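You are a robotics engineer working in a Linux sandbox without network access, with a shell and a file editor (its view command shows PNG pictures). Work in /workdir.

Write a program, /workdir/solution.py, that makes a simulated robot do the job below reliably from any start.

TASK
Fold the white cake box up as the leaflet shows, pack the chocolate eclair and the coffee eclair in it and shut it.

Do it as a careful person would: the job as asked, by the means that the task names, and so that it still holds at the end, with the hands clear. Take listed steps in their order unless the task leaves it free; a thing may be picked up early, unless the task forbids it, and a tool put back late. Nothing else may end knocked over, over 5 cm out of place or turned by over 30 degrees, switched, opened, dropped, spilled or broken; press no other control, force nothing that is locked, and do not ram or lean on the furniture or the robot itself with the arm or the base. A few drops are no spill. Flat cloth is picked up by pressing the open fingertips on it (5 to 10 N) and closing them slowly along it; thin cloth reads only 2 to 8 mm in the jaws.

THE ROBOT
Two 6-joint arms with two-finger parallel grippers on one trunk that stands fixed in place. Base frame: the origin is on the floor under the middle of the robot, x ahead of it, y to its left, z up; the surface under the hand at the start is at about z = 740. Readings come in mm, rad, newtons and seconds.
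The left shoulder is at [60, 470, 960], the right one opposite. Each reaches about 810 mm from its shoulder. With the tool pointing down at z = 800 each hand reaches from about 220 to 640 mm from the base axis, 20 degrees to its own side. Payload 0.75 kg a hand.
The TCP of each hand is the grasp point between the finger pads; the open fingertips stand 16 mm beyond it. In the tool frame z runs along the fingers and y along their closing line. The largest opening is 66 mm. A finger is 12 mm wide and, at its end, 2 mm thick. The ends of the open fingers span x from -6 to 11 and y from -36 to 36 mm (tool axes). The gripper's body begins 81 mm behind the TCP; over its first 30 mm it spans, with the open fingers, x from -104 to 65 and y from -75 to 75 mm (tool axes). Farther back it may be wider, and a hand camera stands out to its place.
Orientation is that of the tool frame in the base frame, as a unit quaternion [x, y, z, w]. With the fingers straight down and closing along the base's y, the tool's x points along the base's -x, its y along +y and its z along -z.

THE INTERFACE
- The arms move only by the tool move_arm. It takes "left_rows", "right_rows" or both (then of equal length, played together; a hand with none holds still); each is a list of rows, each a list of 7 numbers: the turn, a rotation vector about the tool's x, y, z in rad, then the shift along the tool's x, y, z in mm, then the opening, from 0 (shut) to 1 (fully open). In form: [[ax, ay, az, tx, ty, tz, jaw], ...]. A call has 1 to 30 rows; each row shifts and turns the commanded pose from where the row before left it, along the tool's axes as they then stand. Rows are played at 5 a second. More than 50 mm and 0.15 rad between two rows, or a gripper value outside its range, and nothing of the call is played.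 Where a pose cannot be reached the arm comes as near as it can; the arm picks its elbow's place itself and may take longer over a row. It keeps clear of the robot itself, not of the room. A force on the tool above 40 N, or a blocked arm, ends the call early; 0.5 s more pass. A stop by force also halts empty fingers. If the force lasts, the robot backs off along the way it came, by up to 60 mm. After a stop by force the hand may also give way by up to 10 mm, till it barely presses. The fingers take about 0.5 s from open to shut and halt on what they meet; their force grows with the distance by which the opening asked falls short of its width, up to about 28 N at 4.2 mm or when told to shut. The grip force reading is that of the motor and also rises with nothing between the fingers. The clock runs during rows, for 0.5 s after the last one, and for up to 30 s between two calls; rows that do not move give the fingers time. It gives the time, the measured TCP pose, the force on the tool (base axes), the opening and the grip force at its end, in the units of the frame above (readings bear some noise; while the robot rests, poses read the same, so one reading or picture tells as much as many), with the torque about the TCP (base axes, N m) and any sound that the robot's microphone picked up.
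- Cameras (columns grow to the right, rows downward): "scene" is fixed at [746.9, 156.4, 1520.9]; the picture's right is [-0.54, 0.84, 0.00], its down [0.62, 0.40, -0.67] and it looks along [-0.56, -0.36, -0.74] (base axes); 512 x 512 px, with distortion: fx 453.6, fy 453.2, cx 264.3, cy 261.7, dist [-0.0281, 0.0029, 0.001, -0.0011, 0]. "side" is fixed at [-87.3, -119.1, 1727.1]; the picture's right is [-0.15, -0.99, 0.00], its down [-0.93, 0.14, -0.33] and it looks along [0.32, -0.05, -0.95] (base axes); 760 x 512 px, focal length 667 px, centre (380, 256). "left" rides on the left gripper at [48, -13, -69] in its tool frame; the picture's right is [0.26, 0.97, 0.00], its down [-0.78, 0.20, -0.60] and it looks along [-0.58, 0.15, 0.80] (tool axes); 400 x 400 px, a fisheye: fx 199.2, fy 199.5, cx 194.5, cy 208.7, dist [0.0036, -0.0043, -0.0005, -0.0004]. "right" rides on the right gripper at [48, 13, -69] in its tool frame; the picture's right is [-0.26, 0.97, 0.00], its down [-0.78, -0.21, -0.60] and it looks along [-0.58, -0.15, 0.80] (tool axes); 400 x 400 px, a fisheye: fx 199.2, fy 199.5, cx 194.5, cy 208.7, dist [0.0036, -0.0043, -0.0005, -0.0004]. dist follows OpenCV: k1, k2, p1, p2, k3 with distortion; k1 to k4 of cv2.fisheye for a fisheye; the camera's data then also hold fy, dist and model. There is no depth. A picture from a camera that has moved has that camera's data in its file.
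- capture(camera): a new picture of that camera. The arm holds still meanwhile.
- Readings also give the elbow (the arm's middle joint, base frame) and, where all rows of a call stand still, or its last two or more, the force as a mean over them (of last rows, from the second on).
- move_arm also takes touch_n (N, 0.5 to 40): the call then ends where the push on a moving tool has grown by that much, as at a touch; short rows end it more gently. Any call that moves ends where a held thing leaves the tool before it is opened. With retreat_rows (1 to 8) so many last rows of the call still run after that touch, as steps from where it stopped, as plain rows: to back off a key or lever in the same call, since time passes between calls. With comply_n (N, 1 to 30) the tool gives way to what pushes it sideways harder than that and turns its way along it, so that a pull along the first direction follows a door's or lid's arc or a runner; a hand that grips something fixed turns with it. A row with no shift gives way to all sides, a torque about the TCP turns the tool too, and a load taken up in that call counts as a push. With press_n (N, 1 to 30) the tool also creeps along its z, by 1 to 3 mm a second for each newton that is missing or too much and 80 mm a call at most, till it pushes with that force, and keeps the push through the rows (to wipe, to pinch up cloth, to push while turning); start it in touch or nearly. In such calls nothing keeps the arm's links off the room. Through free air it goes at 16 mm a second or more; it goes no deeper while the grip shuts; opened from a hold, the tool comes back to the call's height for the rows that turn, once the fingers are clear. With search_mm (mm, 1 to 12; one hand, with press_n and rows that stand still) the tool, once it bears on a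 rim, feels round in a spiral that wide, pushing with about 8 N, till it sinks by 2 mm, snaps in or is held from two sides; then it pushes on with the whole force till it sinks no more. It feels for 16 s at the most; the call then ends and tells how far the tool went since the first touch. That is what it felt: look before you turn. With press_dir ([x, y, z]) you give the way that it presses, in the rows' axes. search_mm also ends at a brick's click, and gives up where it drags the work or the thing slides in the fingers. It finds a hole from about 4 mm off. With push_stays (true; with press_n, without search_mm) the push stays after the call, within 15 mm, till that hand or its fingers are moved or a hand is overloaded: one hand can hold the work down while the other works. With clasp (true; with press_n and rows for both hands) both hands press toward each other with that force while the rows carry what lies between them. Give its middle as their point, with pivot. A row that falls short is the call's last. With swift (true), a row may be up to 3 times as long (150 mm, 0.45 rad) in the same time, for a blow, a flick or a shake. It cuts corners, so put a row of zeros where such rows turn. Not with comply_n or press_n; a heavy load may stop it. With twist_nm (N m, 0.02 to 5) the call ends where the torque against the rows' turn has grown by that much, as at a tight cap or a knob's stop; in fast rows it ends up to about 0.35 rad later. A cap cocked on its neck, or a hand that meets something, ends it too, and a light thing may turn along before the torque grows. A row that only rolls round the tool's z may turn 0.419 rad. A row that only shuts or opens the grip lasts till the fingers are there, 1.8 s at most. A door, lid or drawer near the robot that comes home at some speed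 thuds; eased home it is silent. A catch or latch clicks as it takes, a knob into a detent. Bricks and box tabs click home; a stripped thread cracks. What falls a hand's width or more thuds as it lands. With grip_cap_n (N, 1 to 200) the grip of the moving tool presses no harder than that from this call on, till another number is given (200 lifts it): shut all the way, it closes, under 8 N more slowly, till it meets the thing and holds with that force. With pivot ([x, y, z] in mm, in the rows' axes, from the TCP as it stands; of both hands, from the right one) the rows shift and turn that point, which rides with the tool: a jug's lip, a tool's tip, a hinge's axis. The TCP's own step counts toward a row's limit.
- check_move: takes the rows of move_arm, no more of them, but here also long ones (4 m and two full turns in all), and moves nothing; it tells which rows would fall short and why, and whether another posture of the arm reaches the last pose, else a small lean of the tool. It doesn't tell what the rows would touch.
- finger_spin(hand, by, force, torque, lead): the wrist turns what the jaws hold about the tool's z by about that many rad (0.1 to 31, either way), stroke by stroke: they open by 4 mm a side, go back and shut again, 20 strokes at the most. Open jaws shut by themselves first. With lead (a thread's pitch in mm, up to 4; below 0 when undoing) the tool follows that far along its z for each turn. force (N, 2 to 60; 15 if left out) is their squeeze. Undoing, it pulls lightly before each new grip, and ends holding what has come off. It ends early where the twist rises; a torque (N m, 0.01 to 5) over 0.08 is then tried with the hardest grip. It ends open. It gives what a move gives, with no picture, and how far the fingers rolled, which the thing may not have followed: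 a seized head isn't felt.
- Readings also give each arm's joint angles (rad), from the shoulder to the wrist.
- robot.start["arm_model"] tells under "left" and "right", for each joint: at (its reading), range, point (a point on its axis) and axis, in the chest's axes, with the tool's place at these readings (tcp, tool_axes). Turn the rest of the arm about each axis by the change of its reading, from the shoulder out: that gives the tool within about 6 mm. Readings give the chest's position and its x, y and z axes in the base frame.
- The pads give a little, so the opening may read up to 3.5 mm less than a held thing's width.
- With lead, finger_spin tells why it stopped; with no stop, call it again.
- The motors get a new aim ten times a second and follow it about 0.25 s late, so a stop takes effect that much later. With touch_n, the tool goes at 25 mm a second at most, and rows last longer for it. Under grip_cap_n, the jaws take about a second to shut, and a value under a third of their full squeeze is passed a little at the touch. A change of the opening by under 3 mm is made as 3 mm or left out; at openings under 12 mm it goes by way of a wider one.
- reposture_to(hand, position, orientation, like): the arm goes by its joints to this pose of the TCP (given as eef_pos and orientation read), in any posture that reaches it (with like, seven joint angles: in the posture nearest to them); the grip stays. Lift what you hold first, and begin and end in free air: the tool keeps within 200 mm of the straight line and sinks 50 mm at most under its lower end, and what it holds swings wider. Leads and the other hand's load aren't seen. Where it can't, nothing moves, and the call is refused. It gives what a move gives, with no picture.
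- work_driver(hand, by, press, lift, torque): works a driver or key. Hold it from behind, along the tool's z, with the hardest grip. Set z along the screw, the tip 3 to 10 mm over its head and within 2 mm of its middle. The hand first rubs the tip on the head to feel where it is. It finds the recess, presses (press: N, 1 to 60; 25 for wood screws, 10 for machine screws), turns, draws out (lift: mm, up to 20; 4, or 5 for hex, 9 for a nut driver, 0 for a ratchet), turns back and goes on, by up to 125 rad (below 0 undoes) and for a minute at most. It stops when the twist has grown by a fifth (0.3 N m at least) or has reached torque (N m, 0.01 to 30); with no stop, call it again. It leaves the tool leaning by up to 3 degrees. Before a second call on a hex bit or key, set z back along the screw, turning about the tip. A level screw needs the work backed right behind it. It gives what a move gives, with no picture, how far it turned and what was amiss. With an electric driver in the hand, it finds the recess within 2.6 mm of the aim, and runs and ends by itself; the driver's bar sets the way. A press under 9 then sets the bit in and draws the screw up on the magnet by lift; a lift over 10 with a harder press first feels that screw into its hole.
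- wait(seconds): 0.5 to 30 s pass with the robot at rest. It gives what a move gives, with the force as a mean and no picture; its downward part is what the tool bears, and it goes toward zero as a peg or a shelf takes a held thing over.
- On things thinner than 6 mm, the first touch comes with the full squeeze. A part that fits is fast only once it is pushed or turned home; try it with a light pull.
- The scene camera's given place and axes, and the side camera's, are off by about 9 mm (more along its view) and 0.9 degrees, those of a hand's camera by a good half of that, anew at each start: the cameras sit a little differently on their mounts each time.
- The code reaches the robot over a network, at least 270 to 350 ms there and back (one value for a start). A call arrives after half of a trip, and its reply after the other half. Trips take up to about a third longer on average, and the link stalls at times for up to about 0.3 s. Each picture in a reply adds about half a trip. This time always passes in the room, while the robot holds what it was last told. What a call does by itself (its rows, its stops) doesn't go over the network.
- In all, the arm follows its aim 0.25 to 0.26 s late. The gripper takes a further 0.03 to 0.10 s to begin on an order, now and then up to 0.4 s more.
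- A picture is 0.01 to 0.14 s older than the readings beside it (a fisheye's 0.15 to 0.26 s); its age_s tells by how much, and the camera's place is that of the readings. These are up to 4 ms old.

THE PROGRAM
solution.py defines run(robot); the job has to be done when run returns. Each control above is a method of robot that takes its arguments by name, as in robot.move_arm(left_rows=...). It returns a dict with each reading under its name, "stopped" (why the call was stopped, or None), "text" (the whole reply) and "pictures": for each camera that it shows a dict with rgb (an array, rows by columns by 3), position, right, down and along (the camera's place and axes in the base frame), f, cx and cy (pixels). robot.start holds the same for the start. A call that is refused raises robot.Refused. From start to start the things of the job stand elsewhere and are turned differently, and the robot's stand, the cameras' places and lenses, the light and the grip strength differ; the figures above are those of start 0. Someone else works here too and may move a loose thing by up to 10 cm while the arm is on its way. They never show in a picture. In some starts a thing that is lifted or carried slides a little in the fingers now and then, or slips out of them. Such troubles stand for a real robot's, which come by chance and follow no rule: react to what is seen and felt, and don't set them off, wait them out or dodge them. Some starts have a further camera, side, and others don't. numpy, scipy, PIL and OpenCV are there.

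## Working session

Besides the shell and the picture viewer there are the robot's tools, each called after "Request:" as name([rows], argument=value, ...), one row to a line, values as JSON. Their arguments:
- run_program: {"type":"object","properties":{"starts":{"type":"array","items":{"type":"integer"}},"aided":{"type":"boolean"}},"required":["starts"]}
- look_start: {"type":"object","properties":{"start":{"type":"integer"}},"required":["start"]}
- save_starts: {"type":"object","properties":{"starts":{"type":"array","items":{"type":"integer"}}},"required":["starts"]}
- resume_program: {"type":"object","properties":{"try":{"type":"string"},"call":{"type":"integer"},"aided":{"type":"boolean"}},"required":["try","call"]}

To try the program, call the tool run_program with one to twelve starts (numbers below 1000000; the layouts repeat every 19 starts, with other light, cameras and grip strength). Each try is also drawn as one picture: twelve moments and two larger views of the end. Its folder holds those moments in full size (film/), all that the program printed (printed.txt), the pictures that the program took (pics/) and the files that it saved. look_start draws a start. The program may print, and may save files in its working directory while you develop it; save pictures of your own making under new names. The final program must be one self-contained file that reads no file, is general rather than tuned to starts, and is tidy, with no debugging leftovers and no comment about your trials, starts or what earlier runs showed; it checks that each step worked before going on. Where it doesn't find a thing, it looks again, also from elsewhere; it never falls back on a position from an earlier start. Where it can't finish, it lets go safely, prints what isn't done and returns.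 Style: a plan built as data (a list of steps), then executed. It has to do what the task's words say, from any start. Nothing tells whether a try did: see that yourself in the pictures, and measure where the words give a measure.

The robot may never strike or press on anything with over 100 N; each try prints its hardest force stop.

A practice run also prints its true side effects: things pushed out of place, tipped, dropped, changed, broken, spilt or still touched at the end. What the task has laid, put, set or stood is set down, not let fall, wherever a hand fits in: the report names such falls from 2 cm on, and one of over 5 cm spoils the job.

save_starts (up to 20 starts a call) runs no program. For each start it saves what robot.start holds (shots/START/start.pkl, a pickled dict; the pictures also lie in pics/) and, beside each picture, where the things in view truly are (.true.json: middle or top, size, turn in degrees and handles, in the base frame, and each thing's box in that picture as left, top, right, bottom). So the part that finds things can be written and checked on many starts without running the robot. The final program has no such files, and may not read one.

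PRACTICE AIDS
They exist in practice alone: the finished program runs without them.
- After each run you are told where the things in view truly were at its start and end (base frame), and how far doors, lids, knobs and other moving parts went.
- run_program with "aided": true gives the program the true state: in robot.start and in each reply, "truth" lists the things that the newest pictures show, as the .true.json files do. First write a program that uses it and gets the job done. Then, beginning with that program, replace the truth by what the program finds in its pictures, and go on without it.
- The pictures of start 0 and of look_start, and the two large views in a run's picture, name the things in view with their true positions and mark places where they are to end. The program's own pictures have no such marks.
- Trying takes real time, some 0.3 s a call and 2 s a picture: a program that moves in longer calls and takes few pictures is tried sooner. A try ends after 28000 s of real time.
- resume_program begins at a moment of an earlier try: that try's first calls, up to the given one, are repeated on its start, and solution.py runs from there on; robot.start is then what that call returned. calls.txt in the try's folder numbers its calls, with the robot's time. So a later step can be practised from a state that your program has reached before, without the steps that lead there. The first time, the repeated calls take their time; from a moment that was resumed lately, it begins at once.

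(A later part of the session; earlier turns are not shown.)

```bash
cd /workdir/dev && cat rig.py see.py calib.py
```

```text
# ---------------------------------------------------------------- moving the hands

HANDS = ("left", "right")
SPAN = 66.0
REACH = 598.0
DOWN = np.diag([-1.0, 1.0, -1.0])
SOFTNESS = np.radians([0.45, 0.22, 0.2, 0.25, 0.25, 1.0])


class Blocked(Exception):
    """An attempt cannot go on; the step may be tried again."""


def down(yaw=0.0, lean=(0.0, 0.0)):
    """Fingers down, turned by yaw about the vertical, then swung by so many degrees to point toward lean."""
    return rot(np.cross(np.radians([lean[0], lean[1], 0.0]), Z)) @ turn_z(yaw) @ DOWN


def by_finger(R, point, sign, gap):
    """The pose that puts the tip of the finger on the tool's sign * y side at a point."""
    return pose(R, np.asarray(point, float) - R[:, 1] * sign * gap / 2)


def between(A, B, t):
    return pose(A[:3, :3] @ rot(rotvec(A[:3, :3].T @ B[:3, :3]) * t), A[:3, 3] + (B[:3, 3] - A[:3, 3]) * t)


def apart(A, B):
    return np.linalg.norm(B[:3, 3] - A[:3, 3]), np.linalg.norm(rotvec(A[:3, :3].T @ B[:3, :3]))


def shifted(T, by):
    return pose(T[:3, :3], T[:3, 3] + by)


def at_height(T, z):
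    return shifted(T, Z * (z - T[2, 3]))


class Arm:
    """One arm: its calibration, and the commands that bring the true fingertips to a pose.

    A push (newtons, base axes) is made by commanding the soft joints beyond the pose."""

    def __init__(self, name):
        self.name = name
        self.offsets, self.mount = np.zeros(6), MOUNT[name]
        self.q = self.command = self.aim = None
        self.adrift = True
        self.gap = self.width = SPAN
        self.way, self.trim = np.zeros(6), np.zeros(6)
        self.push, self.load = np.zeros(3), np.zeros(3)

    def tip(self):
        return forward(self.name, self.q + self.offsets) @ TIP

    def camera(self):
        return forward(self.name, self.q + self.offsets) @ self.mount

    def joints_for(self, T):
        q = inverse(self.name, T @ inv(TIP))
        return None if q is None else q - self.offsets

    def stretch(self, T):
        """From the shoulder to the wrist."""
        return apply(T, [-TIP[0, 3], 0, -TIP[2, 3] - HAND_LENGTH]) - SHOULDER[self.name]

    def within_reach(self, T):
        stretch = self.stretch(T)
        return shifted(T, -unit(stretch) * max(0.0, np.linalg.norm(stretch) - REACH))

    def slack(self, q):
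        """By how much each joint sags under the arm's weight, and by how much friction holds it back."""
        T, points, axes = chain(self.name, q)
        hand = T[:3, 3] - 100 * T[:3, 2]

        def lever(point, joint):
            return axes[joint] @ np.cross(Z, point - points[joint]) / 1000

        shoulder = 0.6 * lever(points[2], 1) + 0.8 * lever(points[3], 1) + lever(hand, 1)
        elbow = 0.8 * lever(points[3], 2) + lever(hand, 2)
        sag = [0, -1.32 * shoulder, -0.4 * elbow, -6 * lever(hand, 3), -3 * lever(hand, 4), 0]
        return np.radians(sag), np.radians([0.1, 0.08 + 0.68 * shoulder, 0.3, 0.1, 0.11, 0.1])

    def rebase(self):
        """Takes the arm to be commanded to where it stands."""
        self.command, self.aim = forward(self.name, self.q + self.slack(self.q)[0]), self.tip()
        self.way, self.trim, self.load = np.zeros(6), np.zeros(6), np.zeros(3)
        self.adrift = True

    def row(self, T, gap):
        q, before = self.joints_for(T), self.joints_for(self.aim)
        if before is not None:
            self.way = np.clip(self.way + (q - before) / np.radians(0.12), -1, 1)
        sag, friction = self.slack(q)
        self.load = self.load + np.clip(self.push - self.load, -7, 7)
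        give = SOFTNESS * (jacobian(self.name, q)[:3].T @ self.load) / 1000
        step = untwist(inv(self.command) @ forward(self.name, q + sag + friction * self.way + give + self.trim))
        step /= max(1.0, np.linalg.norm(step[:3]) / 0.148, np.linalg.norm(step[3:]) / 49)
        self.command, self.aim, self.gap = self.command @ twist(step), T, gap
        return [float(x) for x in (*step, np.clip(gap / SPAN, 0, 1))]

    def parts(self, A, B):
        """Into how many rows the way from A to B has to be split."""
        distance, angle = apart(A, B)
        a, b = self.joints_for(A), self.joints_for(B)
        turn = 0 if a is None or b is None else np.abs(a - b).max()
        return int(np.ceil(max(distance / 32, angle / 0.115, turn / 0.17, 1) - 1e-6))

    def course(self, stops, step=28.0, turn=0.09):
        """Evenly spaced poses and openings through the stops, each a pose or a pose with an opening."""
        A, gap, out = self.aim, self.gap, []
        for stop in stops:
            B, to = stop if isinstance(stop, tuple) else (stop, gap)
            distance, angle = apart(A, B)
            count = int(np.ceil(max(distance / step, angle / turn, abs(to - gap) / 22, 1) - 1e-6))
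            out += [(between(A, B, k / count), gap + (to - gap) * k / count) for k in range(1, count + 1)]
            A, gap = B, to
        return out

    def swing(self, T, gap):
        """A course to T in which all joints turn evenly, and the tips stay above the straight line."""
        a, b = self.joints_for(self.aim), self.joints_for(T)
        if a is None or b is None:
            return self.course([(T, gap)])
        count, out = self.parts(self.aim, T), []
        for t in np.arange(1, count + 1) / count:
            P = forward(self.name, a + (b - a) * t + self.offsets) @ TIP
            line = self.aim[2, 3] + (T[2, 3] - self.aim[2, 3]) * t
            out.append((self.within_reach(at_height(P, max(P[2, 3], line))), self.gap + (gap - self.gap) * t))
        return out


class Rig:
    """The robot, moved by the poses of its fingertips."""

    def __init__(self, robot):
        self.robot = robot
        self.arms = {name: Arm(name) for name in HANDS}
        self.clicks = 0
        self.note(robot.start)
        for arm in self.arms.values():
            arm.rebase()

    def note(self, reply):
        for name, arm in self.arms.items():
            if f"{name}_joint angles" in reply:
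                arm.q = np.delete(np.array(reply[f"{name}_joint angles"], float), 2)
                arm.width = reply[f"{name}_grip_width"]
        for heard in re.findall(r"heard:.*", reply.get("text", "")):
            self.clicks += heard.count("click")
        return reply

    def call(self, control, **arguments):
        try:
            return self.note(getattr(self.robot, control)(**arguments))
        except self.robot.Refused as refusal:
            raise Blocked(f"{control} was refused: {refusal}") from None

    def wait(self, seconds):
        self.call("wait", seconds=seconds)

    def anchor(self, hand):
        """In free air: gives the arm an absolute command where it is, so that the commanded pose is known."""
        arm = self.arms[hand]
        arm.rebase()
        self.call("reposture_to", hand=hand, position=arm.command[:3, 3].tolist(),
                  orientation=Rotation.from_matrix(arm.command[:3, :3]).as_quat().tolist())
        arm.aim, arm.adrift = arm.tip(), False

    def refine(self, courses):
        """Pads the courses to one length, and splits the rows in which a joint would turn too far."""
        out = {hand: [(self.arms[hand].aim, None)] for hand in courses}
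        for k in range(max(map(len, courses.values()))):
            goals = {hand: course[min(k, len(course) - 1)] for hand, course in courses.items()}
            parts = max(self.arms[hand].parts(out[hand][-1][0], T) for hand, (T, _) in goals.items())
            for hand, (T, gap) in goals.items():
                out[hand] += [(between(out[hand][-1][0], T, i / parts), gap) for i in range(1, parts + 1)]
        for hand, course in out.items():
            if any(self.arms[hand].joints_for(T) is None for T, _ in course[1:]):
                raise Blocked(f"out of the {hand} hand's reach")
        return {hand: course[1:] for hand, course in out.items()}

    def play(self, courses, rest=1, patience=3, **options):
        """Plays lists of (pose, opening) for one hand or both, going on after so many stops."""
        courses = {hand: course + course[-1:] * rest for hand, course in self.refine(courses).items()}
        while any(courses.values()):
            rows = {f"{hand}_rows": [self.arms[hand].row(*goal) for goal in course[:30]]
                    for hand, course in courses.items()}
            reply = self.call("move_arm", **rows, **options)
            if "out of reach" in reply["text"]:
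                for hand in courses:
                    self.arms[hand].adrift = True
                raise Blocked("a pose was out of reach")
            if reply["stopped"]:
                courses, patience = self.take_up(courses, reply["stopped"]), patience - 1
                if patience < 0:
                    raise Blocked(reply["stopped"])
                courses = self.refine(courses)
            else:
                courses = {hand: course[30:] for hand, course in courses.items()}

    def take_up(self, courses, stop):
        """What is left to play after a stop, which takes the push off both hands."""
        row = re.search(r"row (\d+)", stop)
        done = int(row.group(1)) - 1 if row else min(30, *map(len, courses.values())) - 1
        left = {}
        for hand, arm in self.arms.items():
            if hand in courses:
                left[hand] = [(arm.within_reach(arm.tip()), courses[hand][done][1])] * 3 + courses[hand][done:]
            elif arm.push.any():
                left[hand] = [(arm.aim, arm.gap)]
            arm.rebase()
        return left

    def go(self, hand, *stops, step=28.0, turn=0.09, **options):
        self.play({hand: self.arms[hand].course(stops, step, turn)}, **options)

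    def follow(self, hand, course, **options):
        """Plays a course against a load, trimming the command by what the hand lags."""
        arm = self.arms[hand]
        for first in range(0, len(course), 7):
            self.play({hand: course[first:first + 7]}, **options)
            arm.trim = np.clip(arm.trim + 0.6 * (arm.joints_for(arm.aim) - arm.q), -0.03, 0.03)

    def error(self, hand):
        arm = self.arms[hand]
        return arm.tip()[:3, 3] - arm.aim[:3, 3]

    def settle(self, hand):
        """In free air: trims the command till the fingertips are where they were sent."""
        arm = self.arms[hand]
        for _ in range(2):
            if np.linalg.norm(self.error(hand)) > 1.5:
                arm.trim = np.clip(arm.trim + 0.8 * (arm.joints_for(arm.aim) - arm.q), -0.02, 0.02)
                self.go(hand, arm.aim)

    def rise(self, hand, height, **options):
        arm = self.arms[hand]
        if arm.aim[2, 3] < TABLE + height - 2:
            self.go(hand, arm.within_reach(at_height(arm.aim, TABLE + height)), **options)

    def travel(self, hand, T, gap=None, height=100.0, rest=1):
        """Up to a height over the table, and from there through free air to T."""
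        arm = self.arms[hand]
        self.rise(hand, height, rest=0)
        if arm.adrift:
            self.anchor(hand)
        arm.trim = np.zeros(6)
        self.play({hand: arm.swing(arm.within_reach(T), arm.gap if gap is None else gap)}, rest, patience=0)


# ---------------------------------------------------------------- seeing


def ramp(x, low, high):
    return np.clip((x - low) / (high - low), 0, 1)


def sample(image, pixels):
    return cv2.remap(image, pixels[..., 0].astype("f4"), pixels[..., 1].astype("f4"), cv2.INTER_LINEAR)


def best_step(strength, offsets):
    """Place and height of each row's peak, to a fraction of a sample."""
    k = np.clip(strength.argmax(1), 1, strength.shape[1] - 2)
    a, b, c = (strength[np.arange(len(k)), k + d] for d in (-1, 0, 1))
    shift = np.clip(0.5 * (a - c) / np.minimum(a - 2 * b + c, -1e-6), -1, 1)
    return offsets[k] + shift * (offsets[1] - offsets[0]), b


def edge_normals(picture, T, points, ways):
    """Pixels of edge points, and the unit normals of the edges in the picture."""
    px = project(picture, apply(T, points))
    t = project(picture, apply(T, points + ways)) - px
    return px, t[:, ::-1] * [1, -1] / np.maximum(np.linalg.norm(t, axis=1, keepdims=True), 1e-9)


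def solve(residuals, x, steps, rounds):
    """Gauss-Newton with difference quotients; returns the estimate and its information matrix."""
    for _ in range(rounds):
        r = residuals(x)
        J = np.column_stack([(residuals(x + e * step) - r) / step for e, step in zip(np.eye(len(x)), steps)])
        H = J.T @ J
        x = x - np.linalg.solve(H + 1e-9 * np.eye(len(x)), J.T @ r)
    return x, H


TWIST_STEPS = np.array([1e-4] * 3 + [1e-2] * 3)
WORK_AREA = np.array(list(product(range(270, 560, 8), range(-600, 380, 8), [TABLE])), float)


class View:
    """A picture, its camera's pose and how well that is known (rad, mm), and what each pixel seems to be.

    white is 1 on board, -1 on wood and 0 where it is too dark to tell; pastry is 1 on an eclair."""

    def __init__(self, picture, camera, doubt):
        self.picture, self.T, self.doubt = picture, inv(camera), np.repeat(doubt, 3)
        red, _, blue = cv2.split(cv2.GaussianBlur(picture["rgb"].astype("f4"), (0, 0), 0.7))
        tint = np.log((blue + 10) / (red + 10))
        table = self.pixels(WORK_AREA)[None]
        level = max(float(np.percentile(sample(red, table), 96)), 60.0)
        light = red / level
        wood, board = tint_levels(np.sort(sample(tint, table)[sample(light, table) > 0.5]))
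        white = 2 * ramp(tint, 0.7 * wood + 0.3 * board, 0.25 * wood + 0.75 * board) - 1
        self.white = (white * np.where(white > 0, ramp(light, 0.35, 0.55), ramp(light, 0.15, 0.3))).astype("f4")
        self.contrast = ((blue - np.exp((wood + board) / 2) * red) / level).astype("f4")
        icing = (1 - ramp(light, 0.35, 0.55)) * ramp(-tint, -board + 0.12, -board + 0.3)
        self.pastry = np.maximum(ramp(-tint, -wood + 0.12, -wood + 0.4), icing).astype("f4")

    def pixels(self, points):
        return project(self.picture, apply(self.T, points))

    def shows(self, px):
        height, width = self.white.shape
        return (px.min(1) > 3) & (px[:, 0] < width - 4) & (px[:, 1] < height - 4) & (
            np.hypot(px[:, 0] - self.picture["cx"], px[:, 1] - self.picture["cy"]) < 1.03 * self.picture["f"])

    def cover(self, polygons):
        """The pixels that polygons in the base frame cover."""
        mask = np.zeros(self.white.shape, "u1")
        for polygon in polygons:
            cv2.fillPoly(mask, [np.round(self.pixels(polygon) * 8).astype("i4")], 1, shift=3)
        return mask


def tint_levels(tints):
    """The tints of wood and of board, from the sorted tints of the table's lit pixels."""
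    if len(tints) < 20:
        return -0.58, -0.14
    count = np.arange(1, len(tints))
    low = np.cumsum(tints)[:-1] / count
    high = (tints.sum() - low * count) / count[::-1]
    split = np.argmax(count * count[::-1] * (high - low) ** 2) + 1
    wood, board = np.median(tints[:split]), np.median(tints[split:])
    if board - wood < 0.25 or board < -0.38:
        wood = np.median(tints)
        board = wood + 0.42
    return wood, board


def search(layers, centre, reach, step, rounds=2):
    """The place on the table (x, y, yaw) at which a pattern scores best, and that score.

    Each layer is a view, an image of it, the pattern's points and their weights."""
    centre, reach, step = (np.array(a, float) for a in (centre, reach, step))
    for _ in range(rounds):
        xs, ys, yaws = (c + s * np.arange(-round(r / s), round(r / s) + 1) for c, r, s in zip(centre, reach, step))
        spots = np.array(list(product(xs, ys, [TABLE])))
        scores = np.array([sum(sample(image, view.pixels(spots[:, None] + points @ turn_z(yaw).T)) @ weights
                               for view, image, points, weights in layers) for yaw in yaws])
        i, j = np.unravel_index(scores.argmax(), scores.shape)
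        centre, reach, step = np.array([*spots[j, :2], yaws[i]]), step, step / 3
    return centre, scores.max()


def silhouette(view, box, skip=()):
    """The rim points that the view should show against the table.

    For each: its index, the point on the flat blank, its pixel and the outward normal in the picture."""
    poses = rim_poses(box.place, box.angles)
    mask = view.cover(box.polygons(set(PANELS) - set(skip))).astype("f4")
    middle = RIM + 2 * RIM_WAY
    low, normal = edge_normals(view.picture, view.T, carried(poses, middle), carried(poses, RIM_WAY) - poses[:, :3, 3])
    high = view.pixels(carried(poses, middle + Z * BOARD))
    parts = []
    for n in (normal, -normal):
        upper = ((high - low) * n).sum(1) > 0
        px = np.where(upper[:, None], high, low)
        covered = sample(mask, px[:, None] + n[:, None] * np.array([2.2, 4.0])[None, :, None]).max(1) > 0.3
        keep = np.flatnonzero(~covered & view.shows(px) & ~np.isin(RIM_PANEL, list(skip)))
        parts.append((keep, (middle + np.outer(upper, Z * BOARD))[keep], px[keep], n[keep]))
    return [np.concatenate(part) for part in zip(*parts)]


def find_edges(view, px, normal, reach):
    """Along each normal, how far off the step from board to wood lies, and whether there is one."""
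    s = np.arange(-reach - 2.5, reach + 2.6, 0.5)
    grid = px[:, None] + normal[:, None] * s[None, :, None]
    white, contrast = sample(view.white, grid), sample(view.contrast, grid)
    valid = ramp(white[:, :-10], 0, 0.5) * ramp(-white[:, 10:], 0, 0.5)
    strength = (contrast[:, 3:-7] - contrast[:, 7:-3]) * valid * np.exp(-0.5 * (s[5:-5] / reach) ** 2)
    offset, height = best_step(strength, s[5:-5])
    return offset, height > 0.025


def box_pattern(view, box, skip, margin):
    """A layer for the search: points so many millimetres inside and outside the box's silhouette."""
    index, points, px, normal = (a[::2] for a in silhouette(view, box, skip))
    distance = np.linalg.norm(apply(view.T, carried(rim_poses(box.place, box.angles)[index], points)), axis=1)[:, None]
    step = normal * np.maximum(margin * view.picture["f"] / distance, 2.0)
    pairs = np.concatenate([rays(view.picture, px + sign * step) * distance for sign in (-1, 1)])
    return view, view.white, apply(inv(view.T @ on_table(box.place)), pairs), np.repeat([1.0, -1.0], len(px))


def shift_box(views, box, reach, turn, skip=()):
    """Searches for the box around its believed place, so far (mm) and so much turned (degrees)."""
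    step = float(np.clip(reach / 8, 4, 14))
    layers = [box_pattern(view, box, skip, step * 0.7 + 2) for view in views if len(silhouette(view, box, skip)[0]) > 8]
    if layers:
        box.place = search(layers, box.place, (reach, reach, turn), (step, step, step / 3))[0]


def fit_box(views, box, reaches, skip=(), play=(10.0, 10.0, 4.0)):
    """Fits the box's place and angles and the views' poses to the edges seen.

    Returns the information on the last view's twist."""
    names = [name for name, doubt in box.doubts.items() if doubt > 0 and name not in skip]
    first = 3 + len(names)
    start = np.r_[box.place, [box.angles[name] for name in names], np.zeros(6 * len(views))]
    spread = np.concatenate([play, [box.doubts[name] for name in names]] + [view.doubt for view in views])
    steps = np.r_[[1e-2] * first, np.tile(TWIST_STEPS, len(views))]
    seats, x = [view.T for view in views], start

    def misses(x):
        poses = rim_poses(x[:3], {**box.angles, **dict(zip(names, x[3:]))})
        return np.concatenate([((project(view.picture, apply(twist(turn) @ seat, carried(poses[index], points)))
                                 - target) * normal).sum(1) for view, seat, turn, (index, points, target, normal)
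                               in zip(views, seats, x[first:].reshape(-1, 6), edges)])

    for reach in reaches:
        edges = []
        for view in views:
            index, points, px, normal = silhouette(view, box, skip)
            offset, found = find_edges(view, px, normal, reach) if len(px) else (np.zeros(0), np.zeros(0, bool))
            edges.append([a[found] for a in (index, points, px + normal * offset[:, None], normal)])
        for _ in range(2):
            weight = 1 / (1 + (misses(x) / max(0.8, reach / 3)) ** 2) / max(1.0, reach / 3)
            x, H = solve(lambda x: np.r_[misses(x) * weight, (x - start) / spread], x, steps, 1)
        box.place = x[:3]
        box.angles.update(zip(names, x[3:first]))
        for view, seat, turn in zip(views, seats, x[first:].reshape(-1, 6)):
            view.T = twist(turn) @ seat
    return H[-6:, -6:]


def scan_crease(views, box, name):
    """Sets a crease to the angle at which the panels on it cover the most board and the least wood."""
    moving = with_children([name])
    expected, doubt = box.angles[name], box.doubts[name]
    angles = np.arange(max(0.0, expected - 3 * doubt), min(135.0, expected + 3 * doubt), 3.0)
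    scores = -40 * ((angles - expected) / doubt) ** 2
    for view in views:
        area = (np.linalg.norm(inv(view.T)[:3, 3] - on_table(box.place)[:3, 3]) / view.picture["f"]) ** 2
        free = view.white * (1 - view.cover(box.polygons(set(PANELS) - moving)))
        scores += [min(area, 2.0) * (free * view.cover(box.polygons(moving, {**box.angles, name: angle}))).sum()
                   for angle in angles]
    box.angles[name] = angles[scores.argmax()]


def agreement(views, box):
    """How many silhouette points the views bear out, and how many they speak against."""
    good = bad = 0
    for view in views:
        _, _, px, normal = silhouette(view, box)
        if len(px):
            inside, outside = sample(view.white, px[:, None] + normal[:, None] * np.array([[-2.5], [2.5]])).T
            good += int(((inside > 0.3) & (outside < -0.3)).sum())
            bad += int(((inside < -0.5) | (outside > 0.5)).sum())
    return good, bad


def track_box(views, box, watch=(), reach=24.0):
    """Brings the belief about the box up to date; the watched creases may be far from what is expected."""
    skip = with_children(watch)
    shift_box(views, box, reach, reach / 4, skip)
    fit_box(views, box, (8, 4), skip)
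    for name in list(watch) * min(2, len(watch)):
        scan_crease(views, box, name)
    fit_box(views, box, (6, 3, 2))
    good, bad = agreement(views, box)
    return good > 60 and bad < 0.45 * good


LEAFLET_HALF, LEAFLET_LEAN, LEAFLET_TOP = 210.0, 0.415, 265.0
TRAY_HALF = np.array([85.0, 70.0])


def leaflet_points(ys, zs, back=0.0):
    return np.array([[LEAFLET_LEAN * z + back, y, z] for y, z in product(ys, zs)])


def prism_faces(place, section, half):
    """The faces of a prism along y, given by its section in x and z, in the base frame."""
    ends = [np.array([(x, y, z) for x, z in section], float) for y in (-half, half)]
    faces = ends + [np.array([ends[0][k - 1], ends[0][k], ends[1][k], ends[1][k - 1]]) for k in range(len(section))]
    return [apply(on_table(place), along_outline(face, 30.0)[0]) for face in faces]


def leaflet_faces(place):
    top = (LEAFLET_LEAN * LEAFLET_TOP - 4, LEAFLET_TOP + 8)
    return prism_faces(place, [(-6, 0), top, (200, 0)], LEAFLET_HALF + 8)


def tray_faces(place):
    x = TRAY_HALF[0] + 6
    return prism_faces(place, [(-x, 0), (-x, 12), (x, 12), (x, 0)], TRAY_HALF[1] + 6)


def find_leaflet(views, box):
    """The place of the middle of the leaflet's foot, searched for beyond the blank."""
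    across, up = np.linspace(-200, 200, 21), np.linspace(15, 150, 7)
    inside = np.concatenate([leaflet_points(across, [9]), leaflet_points([-202, 202], up)])
    outside = np.concatenate([leaflet_points(across, [0], -9), leaflet_points([-220, 220], up)])
    weights = np.repeat([1.0, -1.0], len(inside))
    layers = [(view, view.white * (1 - view.cover(box.polygons(PANELS))), np.concatenate([inside, outside]), weights)
              for view in views if inv(view.T)[0, 3] < box.place[0] + 140]
    return search(layers, (box.place[0] + 220, box.place[1], 0), (110, 240, 27), (10, 16, 3))


def eclair_pattern():
    """Points on an eclair and round it, and their weights."""
    length = np.linspace(-42, 42, 8)
    on = [(x, y, 16) for x, y in product((-12, -5, 5, 12), length)] + [(x, y, 14) for x, y in product((-7, 0, 7), (-48, 48))]
    off = [(x, y, 12) for x, y in product((-27, -21, 21, 27), length)] + [(x, y, 12) for x, y in product((-9, 0, 9), (-59, 59))]
    return np.array(on + off, float), np.repeat([1.0, -1.0], len(on)) / len(on)


ECLAIR_PATTERN = eclair_pattern()


def find_tray(views, box):
    """The tray's place, searched for beside the blank: no wood within its rim, two eclairs, and wood all round."""
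    rim = along_outline(np.array([[-1, -1, 0], [1, -1, 0], [1, 1, 0], [-1, 1, 0]]) * [*TRAY_HALF, 0], 25.0)[0]
    points = np.concatenate([rim * [0.88, 0.87, 0] + 4 * Z, rim * [1.14, 1.17, 0]])
    weights = np.repeat([0.5, -0.5], len(rim)) / len(rim)
    pair = np.concatenate([ECLAIR_PATTERN[0][::3] + X * x for x in (-38, 38)]), np.tile(ECLAIR_PATTERN[1][::3], 2)
    layers = [layer for view in views for layer in ((view, np.minimum(view.white + 1, 1), points, weights),
                                                    (view, view.pastry, *pair))]
    place, score = search(layers, (400, box.place[1] + 400, 0), (180, 170, 84), (12, 12, 12), 3)
    return place, score / len(views)


def find_eclair(views, centre, reach, others=()):
    """The place of the most eclair-like thing near a point, other than those at given places, and how like it is."""
    layers = []
    for view in views:
        taken = [apply(on_table(other), [[-22, -58, 14], [22, -58, 14], [22, 58, 14], [-22, 58, 14]]) for other in others]
        layers.append((view, view.pastry * (1 - view.cover(taken)), *ECLAIR_PATTERN))
    place, score = search(layers, (centre[0], centre[1], 0), (*reach, 84), (8, 8, 12), 3)
    return place, score / len(views)


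# ---------------------------------------------------------------- calibration

MOUNT_SPREAD = np.array([0.005, 0.005, 0.006, 3.5, 3.5, 7.0])
OFFSET_SPREAD = np.radians([1.2, 1.2, 1.5, 2.5, 2.5, 2.5])
JOINT_NOISE = np.radians([0.1, 0.12, 0.15, 0.2, 0.2, 0.25])


def finger_edges():
    """Points on the open fingers' silhouette near their tips (tool frame), with the edge's way and its outside."""
    rows, gap = [], SPAN / 2 + 0.2
    for flip in np.array([[1, 1, 1], [1, -1, 1]]):
        for t in np.linspace(0.2, 0.8, 5):
            rows.append(flip * [[8.85 - 9.65 * t, gap, 16], [1, 0, 0], [0, -1, 0.3]])
        for t in np.linspace(4, 44, 11):
            rows.append(flip * [[-0.8 - 0.36 * t, gap + 0.1 * t, 16 - t], [-0.36, 0.1, -1], [-0.3, -1, 0]])
        for t in np.linspace(3, 30, 10):
            rows.append(flip * [[8.85 + 0.206 * t, gap + 2.15 + 0.417 * t, 16 - t], [0.206, 0.417, -1], [1, 0.3, 0.5]])
    return np.moveaxis(np.array(rows), 1, 0)


def fit_mount(hand, pictures):
    """The camera's seat on the hand as the open fingers' outline tells it: a twist and its information."""
    greys = [cv2.GaussianBlur(picture["rgb"].max(2).astype("f4"), (0, 0), 0.6) for picture in pictures]
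    points, ways, outward = finger_edges()
    x = np.zeros(6)

    def misses(x):
        px = project(pictures[0], apply(inv(MOUNT[hand] @ twist(x)), points))
        return np.concatenate([((px - target) * normal).sum(1) * found for target, found in edges])

    for reach in (24, 14, 8, 4, 2, 2):
        T = inv(MOUNT[hand] @ twist(x))
        px, normal = edge_normals(pictures[0], T, points, ways)
        normal *= np.sign(((project(pictures[0], apply(T, points + outward)) - px) * normal).sum(1))[:, None]
        s, edges = np.arange(-reach - 1.5, reach + 1.6, 0.25), []
        for grey in greys:
            v = sample(grey, px[:, None] + normal[:, None] * s[None, :, None])
            offset, height = best_step((v[:, 12:] - v[:, :-12]) * (v[:, :-12] < 100), s[6:-6])
            edges.append((px + normal * offset[:, None], height > 40))
        for _ in range(4):
            weight = 1.5 / (1 + (misses(x) / max(0.6, reach / 3)) ** 2) / max(1.0, reach / 3) / len(greys) ** 0.5
            x, H = solve(lambda x: np.r_[misses(x) * weight, x / MOUNT_SPREAD], x, TWIST_STEPS, 1)
    return x, H


def root(H):
    values, vectors = np.linalg.eigh(H)
    return (vectors * np.sqrt(np.maximum(values, 0))).T


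def calibrate(mounts, sightings, place):
    """Joint offsets and camera seats of both arms, and the blank's place, from views of the flat blank.

    mounts: hand -> (twist, information); sightings: (hand, joint angles, camera in the box frame, information)."""
    terms = []
    for hand, q, camera, H in sightings:
        C = forward(hand, q) @ MOUNT[hand]
        G = np.column_stack([untwist(inv(forward(hand, q + e * 1e-4) @ MOUNT[hand]) @ C) / 1e-4 for e in np.eye(6)])
        covariance = np.linalg.inv(H) * 2 + (G * JOINT_NOISE ** 2) @ G.T
        terms.append((12 * HANDS.index(hand), hand, q, camera, root(np.linalg.inv(covariance))))
    start = np.concatenate([np.r_[np.zeros(6), mounts[hand][0]] for hand in HANDS] + [place])
    seats = [root(mounts[hand][1]) for hand in HANDS]

    def residuals(x):
        out = [(x - start)[24:] / [15, 15, 2]]
        for i, seat in zip((0, 12), seats):
            out += [x[i:i + 6] / OFFSET_SPREAD, seat @ (x - start)[i + 6:i + 12]]
        for i, hand, q, camera, weight in terms:
            C = forward(hand, q + x[i:i + 6]) @ MOUNT[hand] @ twist(x[i + 6:i + 12])
            r = weight @ untwist(inv(C) @ on_table(x[24:]) @ camera)
            out.append(r / (1 + r @ r / 25) ** 0.25)
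        return np.concatenate(out)

    x, _ = solve(residuals, start, np.r_[np.tile(np.r_[[1e-4] * 6, TWIST_STEPS], 2), [1e-2] * 3], 5)
    return {hand: (x[i:i + 6], MOUNT[hand] @ twist(x[i + 6:i + 12])) for i, hand in zip((0, 12), HANDS)}, x[24:]
```

```bash
cd /workdir/dev && cat job.py plan.py
```

```text
# ---------------------------------------------------------------- the workplace

PARK = {"left": pose(down(), [280, 470, 1000]), "right": pose(down(), [280, -470, 1000])}
LOOKOUTS = [PARK, {"left": pose(down(-40), [300, 250, 1020]), "right": pose(down(30), [300, -260, 1020])},
            {"left": pose(down(-90), [400, 330, 1040]), "right": pose(down(90), [380, -480, 1040])}]
# Views of the flat blank: the point looked at, the hand's yaw and lean, and the camera's distance.
CALIBRATION_VIEWS = {
    "right": [((60, -30), 0, (-25, 10), 250), ((0, 40), 50, (-10, 10), 230), ((0, -90), -40, (-15, 10), 230),
              ((0, 90), 90, (0, 25), 220), ((60, -90), 0, (10, 0), 200)],
    "left": [((0, 40), -90, (0, -5), 260), ((20, 70), -45, (-10, -20), 240), ((-20, 70), -125, (10, -10), 240),
             ((0, 60), -90, (15, -30), 230), ((30, 100), -10, (-10, -25), 220)]}
# Outermost points of a hand, from its fingertips: fingers, rail, the two cameras and the wrist.
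HAND_POINTS = np.array([(x, sign * y, z) for sign in (1, -1) for x, y, z in [
    (0, 26, 0), (-21, 43, -45), (14, 43, -45), (-28, 75, -97), (28, 75, -97), (-60, 24, -97), (-85, 24, -97),
    (-108, 24, -97), (61, 28, -82), (-108, 24, -140), (-45, 45, -230), (45, 45, -230)]], float)
USUAL_PLACE = np.array([385.0, -190.0, 0.0])
HOVER = 115.0
UNSURE = 8.0


def lack(margin, wanted):
    """0 with the wanted margin to spare, 1 with none, and more beyond."""
    return (max(0.0, wanted - margin) / wanted) ** 2


class Bench(Rig):
    """The robot at the table, with what it knows of the box, the leaflet and the tray."""

    def __init__(self, robot):
        super().__init__(robot)
        self.fixed = {name: camera_pose(picture) for name, picture in robot.start["pictures"].items()
                      if name not in HANDS}
        self.box = self.leaflet = self.tray = self.holder = self.seen_from = None
        self.calibrated, self.packed = False, []

    # Looking

    def view(self, camera, doubt=None):
        picture = self.call("capture", camera=camera)["pictures"][camera]
        if camera in HANDS:
            view = View(picture, self.arms[camera].camera(), doubt or (0.003, 1.0))
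        else:
            view = View(picture, self.fixed[camera], doubt or (0.002, 2.0))
        if self.leaflet is not None:
            view.white *= 1 - view.cover(leaflet_faces(self.leaflet))
        if self.tray is not None:
            view.white *= 1 - view.cover(tray_faces(self.tray))
        return view

    def observe(self, *hands):
        """Updates the belief about the box from these hands' cameras and the fixed ones."""
        views = [self.view(camera) for camera in (*hands, *self.fixed)]
        watch = [name for name, doubt in self.box.doubts.items() if doubt >= UNSURE]
        for reach in (24.0, 130.0):
            box = deepcopy(self.box)
            if track_box([copy(view) for view in views], box, watch, reach):
                box.doubts = {name: min(doubt, 3.0) for name, doubt in box.doubts.items()}
                self.box = box
                return views
        raise Blocked("the box is not where it was expected")

    def inspect(self, hand, T, gap=None):
        """Hovers over a pose in the box frame and looks at the box from there."""
        arm = self.arms[hand]
        for _ in range(3):
            goal = arm.within_reach(self.world(at_height(T, self.headroom(hand))))
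            distance, angle = apart(goal, arm.aim)
            if self.seen_from == hand and distance < 20 and angle < 0.3:
                return
            self.travel(hand, goal, gap, self.headroom(hand), rest=3)
            self.observe(hand)
            self.seen_from = hand

    # Moving in the box frame

    def world(self, stop):
        B = on_table(self.box.place)
        return (B @ stop[0], stop[1]) if isinstance(stop, tuple) else B @ stop

    def where(self, hand):
        return inv(on_table(self.box.place)) @ self.arms[hand].aim

    def move(self, hand, *stops, **options):
        self.seen_from = None
        self.go(hand, *map(self.world, stops), **options)

    def trace(self, hand, course, **options):
        self.seen_from = None
        self.play({hand: [self.world(goal) for goal in course]}, **options)

    def bear(self, hand, force, rest=None):
        """Sets the hand's push (box frame), and lets it build up or fade for so many rows."""
        self.arms[hand].push = turn_z(self.box.place[2]) @ force
        if rest:
            self.go(hand, self.arms[hand].aim, rest=rest)

    def headroom(self, hand):
        """How high the fingertips travel; the right hand's way leads over the lid."""
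        if self.box is None or hand == "left":
            return HOVER
        return max(HOVER, self.box.rim()[:, 2].max() - TABLE + 45)

    def park(self, hand):
        if self.holder and self.holder[0] == hand:
            self.bear(hand, 0 * Z, rest=2)
            self.holder = None
        if apart(self.arms[hand].aim, PARK[hand])[0] > 15 or self.arms[hand].adrift:
            self.travel(hand, PARK[hand], SPAN, self.headroom(hand))

    def hold(self, holder):
        """Pins the box's floor to the table with the open fingertips of one hand; None lets it go."""
        if self.holder is holder:
            return
        if self.holder:
            self.park(self.holder[0])
        if holder:
            hand, T = holder
            self.park(other(hand))
            self.inspect(hand, T, 50)
            self.move(hand, (at_height(T, 13), 50), step=18, rest=0)
            self.move(hand, T, step=4, rest=0)
            self.holder = holder
            self.bear(hand, -19 * Z, rest=3)

    def back_off(self):
        """Takes the pushes off, opens the jaws a little and draws both hands away."""
        self.holder = None
        for arm in self.arms.values():
            arm.push = 0 * Z
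            arm.rebase()
        for hand, arm in self.arms.items():
            if arm.aim[2, 3] < TABLE + self.headroom(hand):
                here = arm.within_reach(arm.aim)
                self.go(hand, (here, min(SPAN, arm.width + 12)), rest=2)
                self.go(hand, arm.within_reach(here @ pose(p=[0, 0, -50])), step=12)
            self.park(hand)

    # Choosing where the box lies

    def room(self, points):
        """How far the nearest of the points stays from the leaflet and from the tray with its eclairs."""
        x, y, z = apply(inv(on_table(self.leaflet)), points).T
        board = np.max([LEAFLET_LEAN * z - x, np.abs(y) - LEAFLET_HALF, z - LEAFLET_TOP], 0)
        x, y, z = apply(inv(on_table(self.tray)), points).T
        tray = np.max([np.abs(x) - TRAY_HALF[0], np.abs(y) - TRAY_HALF[1], z - 27], 0)
        return board.min(), tray.min()

    def strain(self, hand, T):
        """How ill a pose suits an arm: by its reach, its joints' ranges, its own stand and its wrist's dead point."""
        arm = self.arms[hand]
        q, reach = arm.joints_for(T), REACH - np.linalg.norm(arm.stretch(T))
        if q is None:
            return 10 + max(0.0, -reach)
        C = forward(hand, q)
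        stand = apply(C, [0, 0, -94])[0] - 238 - 20 * abs(C[0, 1]) + 0.4 * max(0.0, C[2, 3] - TABLE - 30)
        return max(lack(reach, 25), lack(stand, 16), lack(np.degrees(np.minimum(q - Q_LOW, Q_HIGH - q).min()) - 2, 8),
                   0.8 * lack(np.degrees(abs(q[4])), 18))

    def trouble(self, place, poses, rim):
        """How ill a place of the box suits some poses of the hands in the box frame."""
        B = on_table(place)
        points = np.concatenate([apply(B @ T, HAND_POINTS) for _, T in poses])
        parts = [self.strain(hand, B @ T) for hand, T in poses]
        parts += [lack(min(self.room(points)), 18), lack(min(self.room(apply(B, rim))) - 3, 14)]
        return max(parts) + 0.2 * np.mean(parts)

    def best_place(self, poses, next_poses, rim):
        def cost(place):
            now = self.trouble(place, poses, rim)
            usual = (((place - USUAL_PLACE) / [250, 300, 60]) ** 2).sum()
            return now + usual + 0.2 * (min(1.5, self.trouble(place, next_poses, rim)) if now < 2 else 1.5)

        places = np.array(list(product(range(345, 440, 15), range(-320, -90, 22), range(-24, 19, 6))), float)
        place = min(places, key=cost)
        return min(place + np.array(list(product((-6, 0, 6), (-9, 0, 9), (-2.5, 0, 2.5)))), key=cost)

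    def make_room(self, poses, next_poses):
        """Moves the box, if the hands could not well take these poses where it lies."""
        rim = apply(inv(on_table(self.box.place)), self.box.rim())[::3]
        if self.trouble(self.box.place, poses, rim) < 0.4:
            return
        place = self.best_place(poses, next_poses or poses, rim)
        for _ in range(3):
            if self.trouble(self.box.place, poses, rim) < max(0.4, self.trouble(place, poses, rim) + 0.3):
                return
            self.hold(None)
            self.park("left")
            (self.carry if self.box.angles["far side"] > 70 else self.drag)(on_table(place))

    def drag(self, goal):
        """Slides the blank along the table under the fingertips."""
        grip = pose(down(), [0, -50, BOARD])
        self.inspect("right", grip, SPAN)
        self.move("right", (grip, SPAN), step=12, rest=0)
        self.bear("right", -12 * Z, rest=2)
        self.go("right", goal @ grip, step=8, turn=0.03, rest=2)
        self.box.place = place_of(self.arms["right"].tip() @ inv(grip))
        self.bear("right", 0 * Z, rest=1)
        self.inspect("right", grip)

    def carry(self, goal):
        """Slides the box along the table by its far side wall."""
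        grip = pose(down(90), [82.5, 0, 28])
        self.inspect("right", grip, 30)
        self.move("right", (at_height(grip, 70), 30), rest=0)
        self.move("right", grip, step=14)
        self.settle("right")
        self.move("right", (grip, 0), rest=4, grip_cap_n=20)
        self.go("right", goal @ grip, step=10, turn=0.04, rest=2)
        self.settle("right")
        self.box.place = place_of(self.arms["right"].tip() @ inv(grip))
        self.go("right", (goal @ grip, 30), rest=2)
        self.inspect("right", grip)


def other(hand):
    return HANDS[1 - HANDS.index(hand)]


# ---------------------------------------------------------------- finding the things and calibrating


def sight_blank(view, place, reach):
    """Finds the flat blank in one view: its place as seen, the camera in the box frame and the information on that."""
    box = Box(place)
    shift_box([view], box, reach, max(10.0, reach / 6))
    information = fit_box([view], box, (12, 6, 3, 2), play=(0.01, 0.01, 0.01))
    good, bad = agreement([view], box)
    if good > 70 and bad < 0.2 * good:
        return box.place, inv(view.T @ on_table(box.place)), information
    return None


def look_round(bench):
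    """Finds the blank, the leaflet and the tray from afar; returns the fixed cameras' poses in the box frame."""
    for lookout in LOOKOUTS:
        bench.box = bench.leaflet = bench.tray = None
        for hand in HANDS:
            bench.travel(hand, lookout[hand], SPAN, rest=3)
        views = {name: bench.view(name, (0.08, 20.0) if name in HANDS else (0.02, 10.0))
                 for name in (*bench.fixed, *HANDS)}
        sightings = {name: sight_blank(view, USUAL_PLACE, 230.0) for name, view in views.items()}
        sightings = {name: sighting for name, sighting in sightings.items() if sighting}
        if not sightings:
            continue
        bench.box = Box(next(iter(sightings.values()))[0])
        for name, (_, camera, _) in sightings.items():
            views[name].T = inv(on_table(bench.box.place) @ camera)
        seated = [views[name] for name in sightings]
        (bench.leaflet, leaflet), (bench.tray, tray) = find_leaflet(seated, bench.box), find_tray(seated, bench.box)
        if leaflet > 30 and tray > 0.25:
            return {name: sightings[name][1] for name in bench.fixed if name in sightings}
    raise Blocked("the blank, the leaflet or the tray is not in sight")


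def calibration_pose(bench, hand, point, yaw, lean, distance):
    R, camera = down(yaw, lean), inv(TIP) @ MOUNT[hand]
    T = pose(R, apply(on_table(bench.box.place), [*point, 0]) - R @ apply(camera, Z * distance))
    T = at_height(T, max(T[2, 3], TABLE + 80))
    inward = unit((SHOULDER[hand] - T[:3, 3]) * [1, 1, 0])
    while np.linalg.norm(bench.arms[hand].stretch(T)) > REACH - 10:
        T = shifted(T, 5 * inward)
    while bench.room(apply(T, HAND_POINTS))[0] < 40:
        T = shifted(T, [-4, 0, 4])
    return T


def survey(bench):
    """Finds the things, and calibrates both arms and all cameras on the flat blank."""
    fixed = look_round(bench)
    mounts, sightings = {}, []
    for hand in HANDS[::-1]:
        bench.park(other(hand))
        shots = []
        for way in CALIBRATION_VIEWS[hand]:
            bench.travel(hand, calibration_pose(bench, hand, *way), SPAN, 75, rest=3)
            shots.append((bench.view(hand, (0.08, 20.0)), bench.arms[hand].q))
        bench.park(hand)
        mounts[hand] = fit_mount(hand, [view.picture for view, _ in shots])
        found = [(q, sight_blank(view, bench.box.place, 90.0)) for view, q in shots]
        found = [(hand, q, *sighting[1:]) for q, sighting in found if sighting]
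        if len(found) < 3:
            raise Blocked(f"the {hand} hand's camera saw too little of the blank")
        sightings += found
    arms, place = calibrate(mounts, sightings, bench.box.place)
    for hand, arm in bench.arms.items():
        arm.offsets, arm.mount = arms[hand]
        arm.rebase()
    change = on_table(place) @ inv(on_table(bench.box.place))
    bench.leaflet, bench.tray = (place_of(change @ on_table(thing)) for thing in (bench.leaflet, bench.tray))
    bench.fixed = {name: on_table(place) @ camera for name, camera in fixed.items()}
    bench.box = Box(place)
    bench.observe(*HANDS)
    if np.linalg.norm(bench.box.place - place) > 8:
        raise Blocked("the blank was moved meanwhile")
    bench.calibrated = True


# ---------------------------------------------------------------- the plan

# act(bench, attempt, *things) makes one attempt, and done(bench) judges it by what was last seen. poses are
# those that the hands must be able to take (box frame); holder is the hand that pins the box down meanwhile.
Step = namedtuple("Step", "words act things done poses holder tries")


def at_least(**angles):
    return lambda bench: all(bench.box.angles[name.replace("_", " ")] >= angle for name, angle in angles.items())


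def stands(name, angle):
    return lambda bench: bench.box.angles[name] >= angle


def holds(count):
    return lambda bench: len(bench.packed) >= count


def is_shut(bench):
    return bench.box.angles["back"] > 80 and bench.box.angles["back"] + bench.box.angles["lid"] > 174


def taking(hand, *goals):
    return [(hand, goal[0] if isinstance(goal, tuple) else goal) for goal in goals]


def build_plan():
    """The leaflet's steps in their order, with the packing before the last."""
    left_ahead = ("left", pose(down(90, (5, -35)), [0, 60, BOARD]))
    left_inside = ("left", pose(down(90, (5, -33)), [0, 22, BOARD]))
    right_upright = ("right", pose(down(90, (0, 15)), [0, -30, BOARD]))
    right_leaning = ("right", pose(down(-90, (0, 25)), [0, -10, BOARD]))
    sides = [Wall("far side", 81.5, 0, 0, 49, 90, 55), Wall("near side", -81.5, 0, 180, 49, -90, 55)]
    inner = Wall("inner", 0, 135.6, 90, 53, -90)
    wings = [Wall("far wing", 77.2, -232, 0, 40, 90, 25), Wall("near wing", -77.2, -232, 180, 40, -90, 25)]
    flap = Wall("flap", 0, -299.1, -90, 40, 90, 12)
    back_ears = [Ear(f"{side} back ear", "right", (0, 10), 14) for side in SIDES]
    front_ears = [Ear("far front ear", "left", (12, -32), 25), Ear("near front ear", "left", (0, -30), 25)]

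    scooping = taking("left", scoop(196, 4), scoop(148, 4), on_front(92, 45))
    roll = taking("left", *[rolling(*key) for key in ROLL[1:]], PINCH) + taking("right", on_roll(60, 80, 54))
    lifting = taking("right", on_flap(0, 59, 0), on_flap(48, 59, 0), from_behind(-330, 12),
                     *[behind_lid(*key) for key in BACK_UP[1:]])
    packing = taking("left", *[pose(down(90, (0, -24)), slot + 6 * Z) for slot in SLOTS])
    shutting = taking("left", BACKSTOP, shoehorn(69, 55)) + taking("right", behind_lid(42, 9, 50, 60, 18, 64), on_corner(84))
    finishing = lifting + packing + shutting

    return [
        Step("find the things and calibrate", lambda bench, _: survey(bench), (), lambda bench: bench.calibrated,
             [], None, 3),
        *[Step(f"stand the {wall.name} wall up", raise_wall, (wall,), stands(wall.name, 72), wall.poses(), None, 12)
          for wall in sides],
        *[Step(f"fold the {ear.name} in", fold_ear, (ear,), stands(ear.name, 55), ear.poses(), holder, 3)
          for ears, holder in ((back_ears, left_ahead), (front_ears, right_upright)) for ear in ears],
        Step("lift the inner wall's edge", raise_wall, (inner,), stands("inner", 24), inner.poses(), None, 10),
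        Step("raise the front wall", raise_front, (), stands("front", 28), scooping, right_leaning, 3),
        Step("roll the inner wall into its slots", roll_front, (), stands("front", 82), roll, right_leaning, 3),
        *[Step(f"stand the lid's {wall.name} up", raise_wall, (wall,), stands(wall.name, 86), wall.poses(), None, 14)
          for wall in wings],
        Step("stand the lid's flap up", raise_wall, (flap,), stands("flap", 51), flap.poses(), None, 12),
        Step("set the back ears square", overfold_ears, (back_ears,), at_least(far_back_ear=80, near_back_ear=80),
             finishing, left_inside, 2),
        Step("lift the lid off the table", lift_lid, (),
             lambda bench: bench.box.angles["back"] + bench.box.angles["lid"] > 11, finishing, left_inside, 3),
        Step("raise the back wall", raise_back, (), stands("back", 30), finishing, left_inside, 3),
        Step("pack the first eclair", pack_eclair, (), holds(1), packing, None, 5),
        Step("pack the second eclair", pack_eclair, (), holds(2), packing, None, 5),
        Step("shut the lid", shut_lid, (), is_shut, shutting, None, 3),
    ]


def needs(step):
    return step.poses + ([step.holder] if step.holder else [])


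def perform(bench, step, following):
    """Attempts a step till it is seen to be done; False if it never is."""
    for attempt in range(step.tries):
        try:
            if step.poses:
                bench.make_room(needs(step), needs(following))
            bench.hold(step.holder)
            step.act(bench, attempt, *step.things)
        except Blocked as reason:
            print(f"{step.words}: {reason}")
            if not recover(bench):
                continue
        if step.done(bench):
            return True
    return False


def recover(bench):
    """Draws both hands clear and looks at the box afresh; False if that fails too."""
    for _ in range(3):
        try:
            bench.back_off()
            if bench.calibrated:
                bench.observe(*HANDS)
            return True
        except Blocked:
            pass
    return False


def run(robot):
    bench, plan = Bench(robot), build_plan()
    for index, step in enumerate(plan):
        if not perform(bench, step, plan[min(index + 1, len(plan) - 1)]):
            recover(bench)
            print("Not done:", "; ".join(step.words for step in plan[index:]))
            return
    print("The box is folded, packed and shut.")
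```

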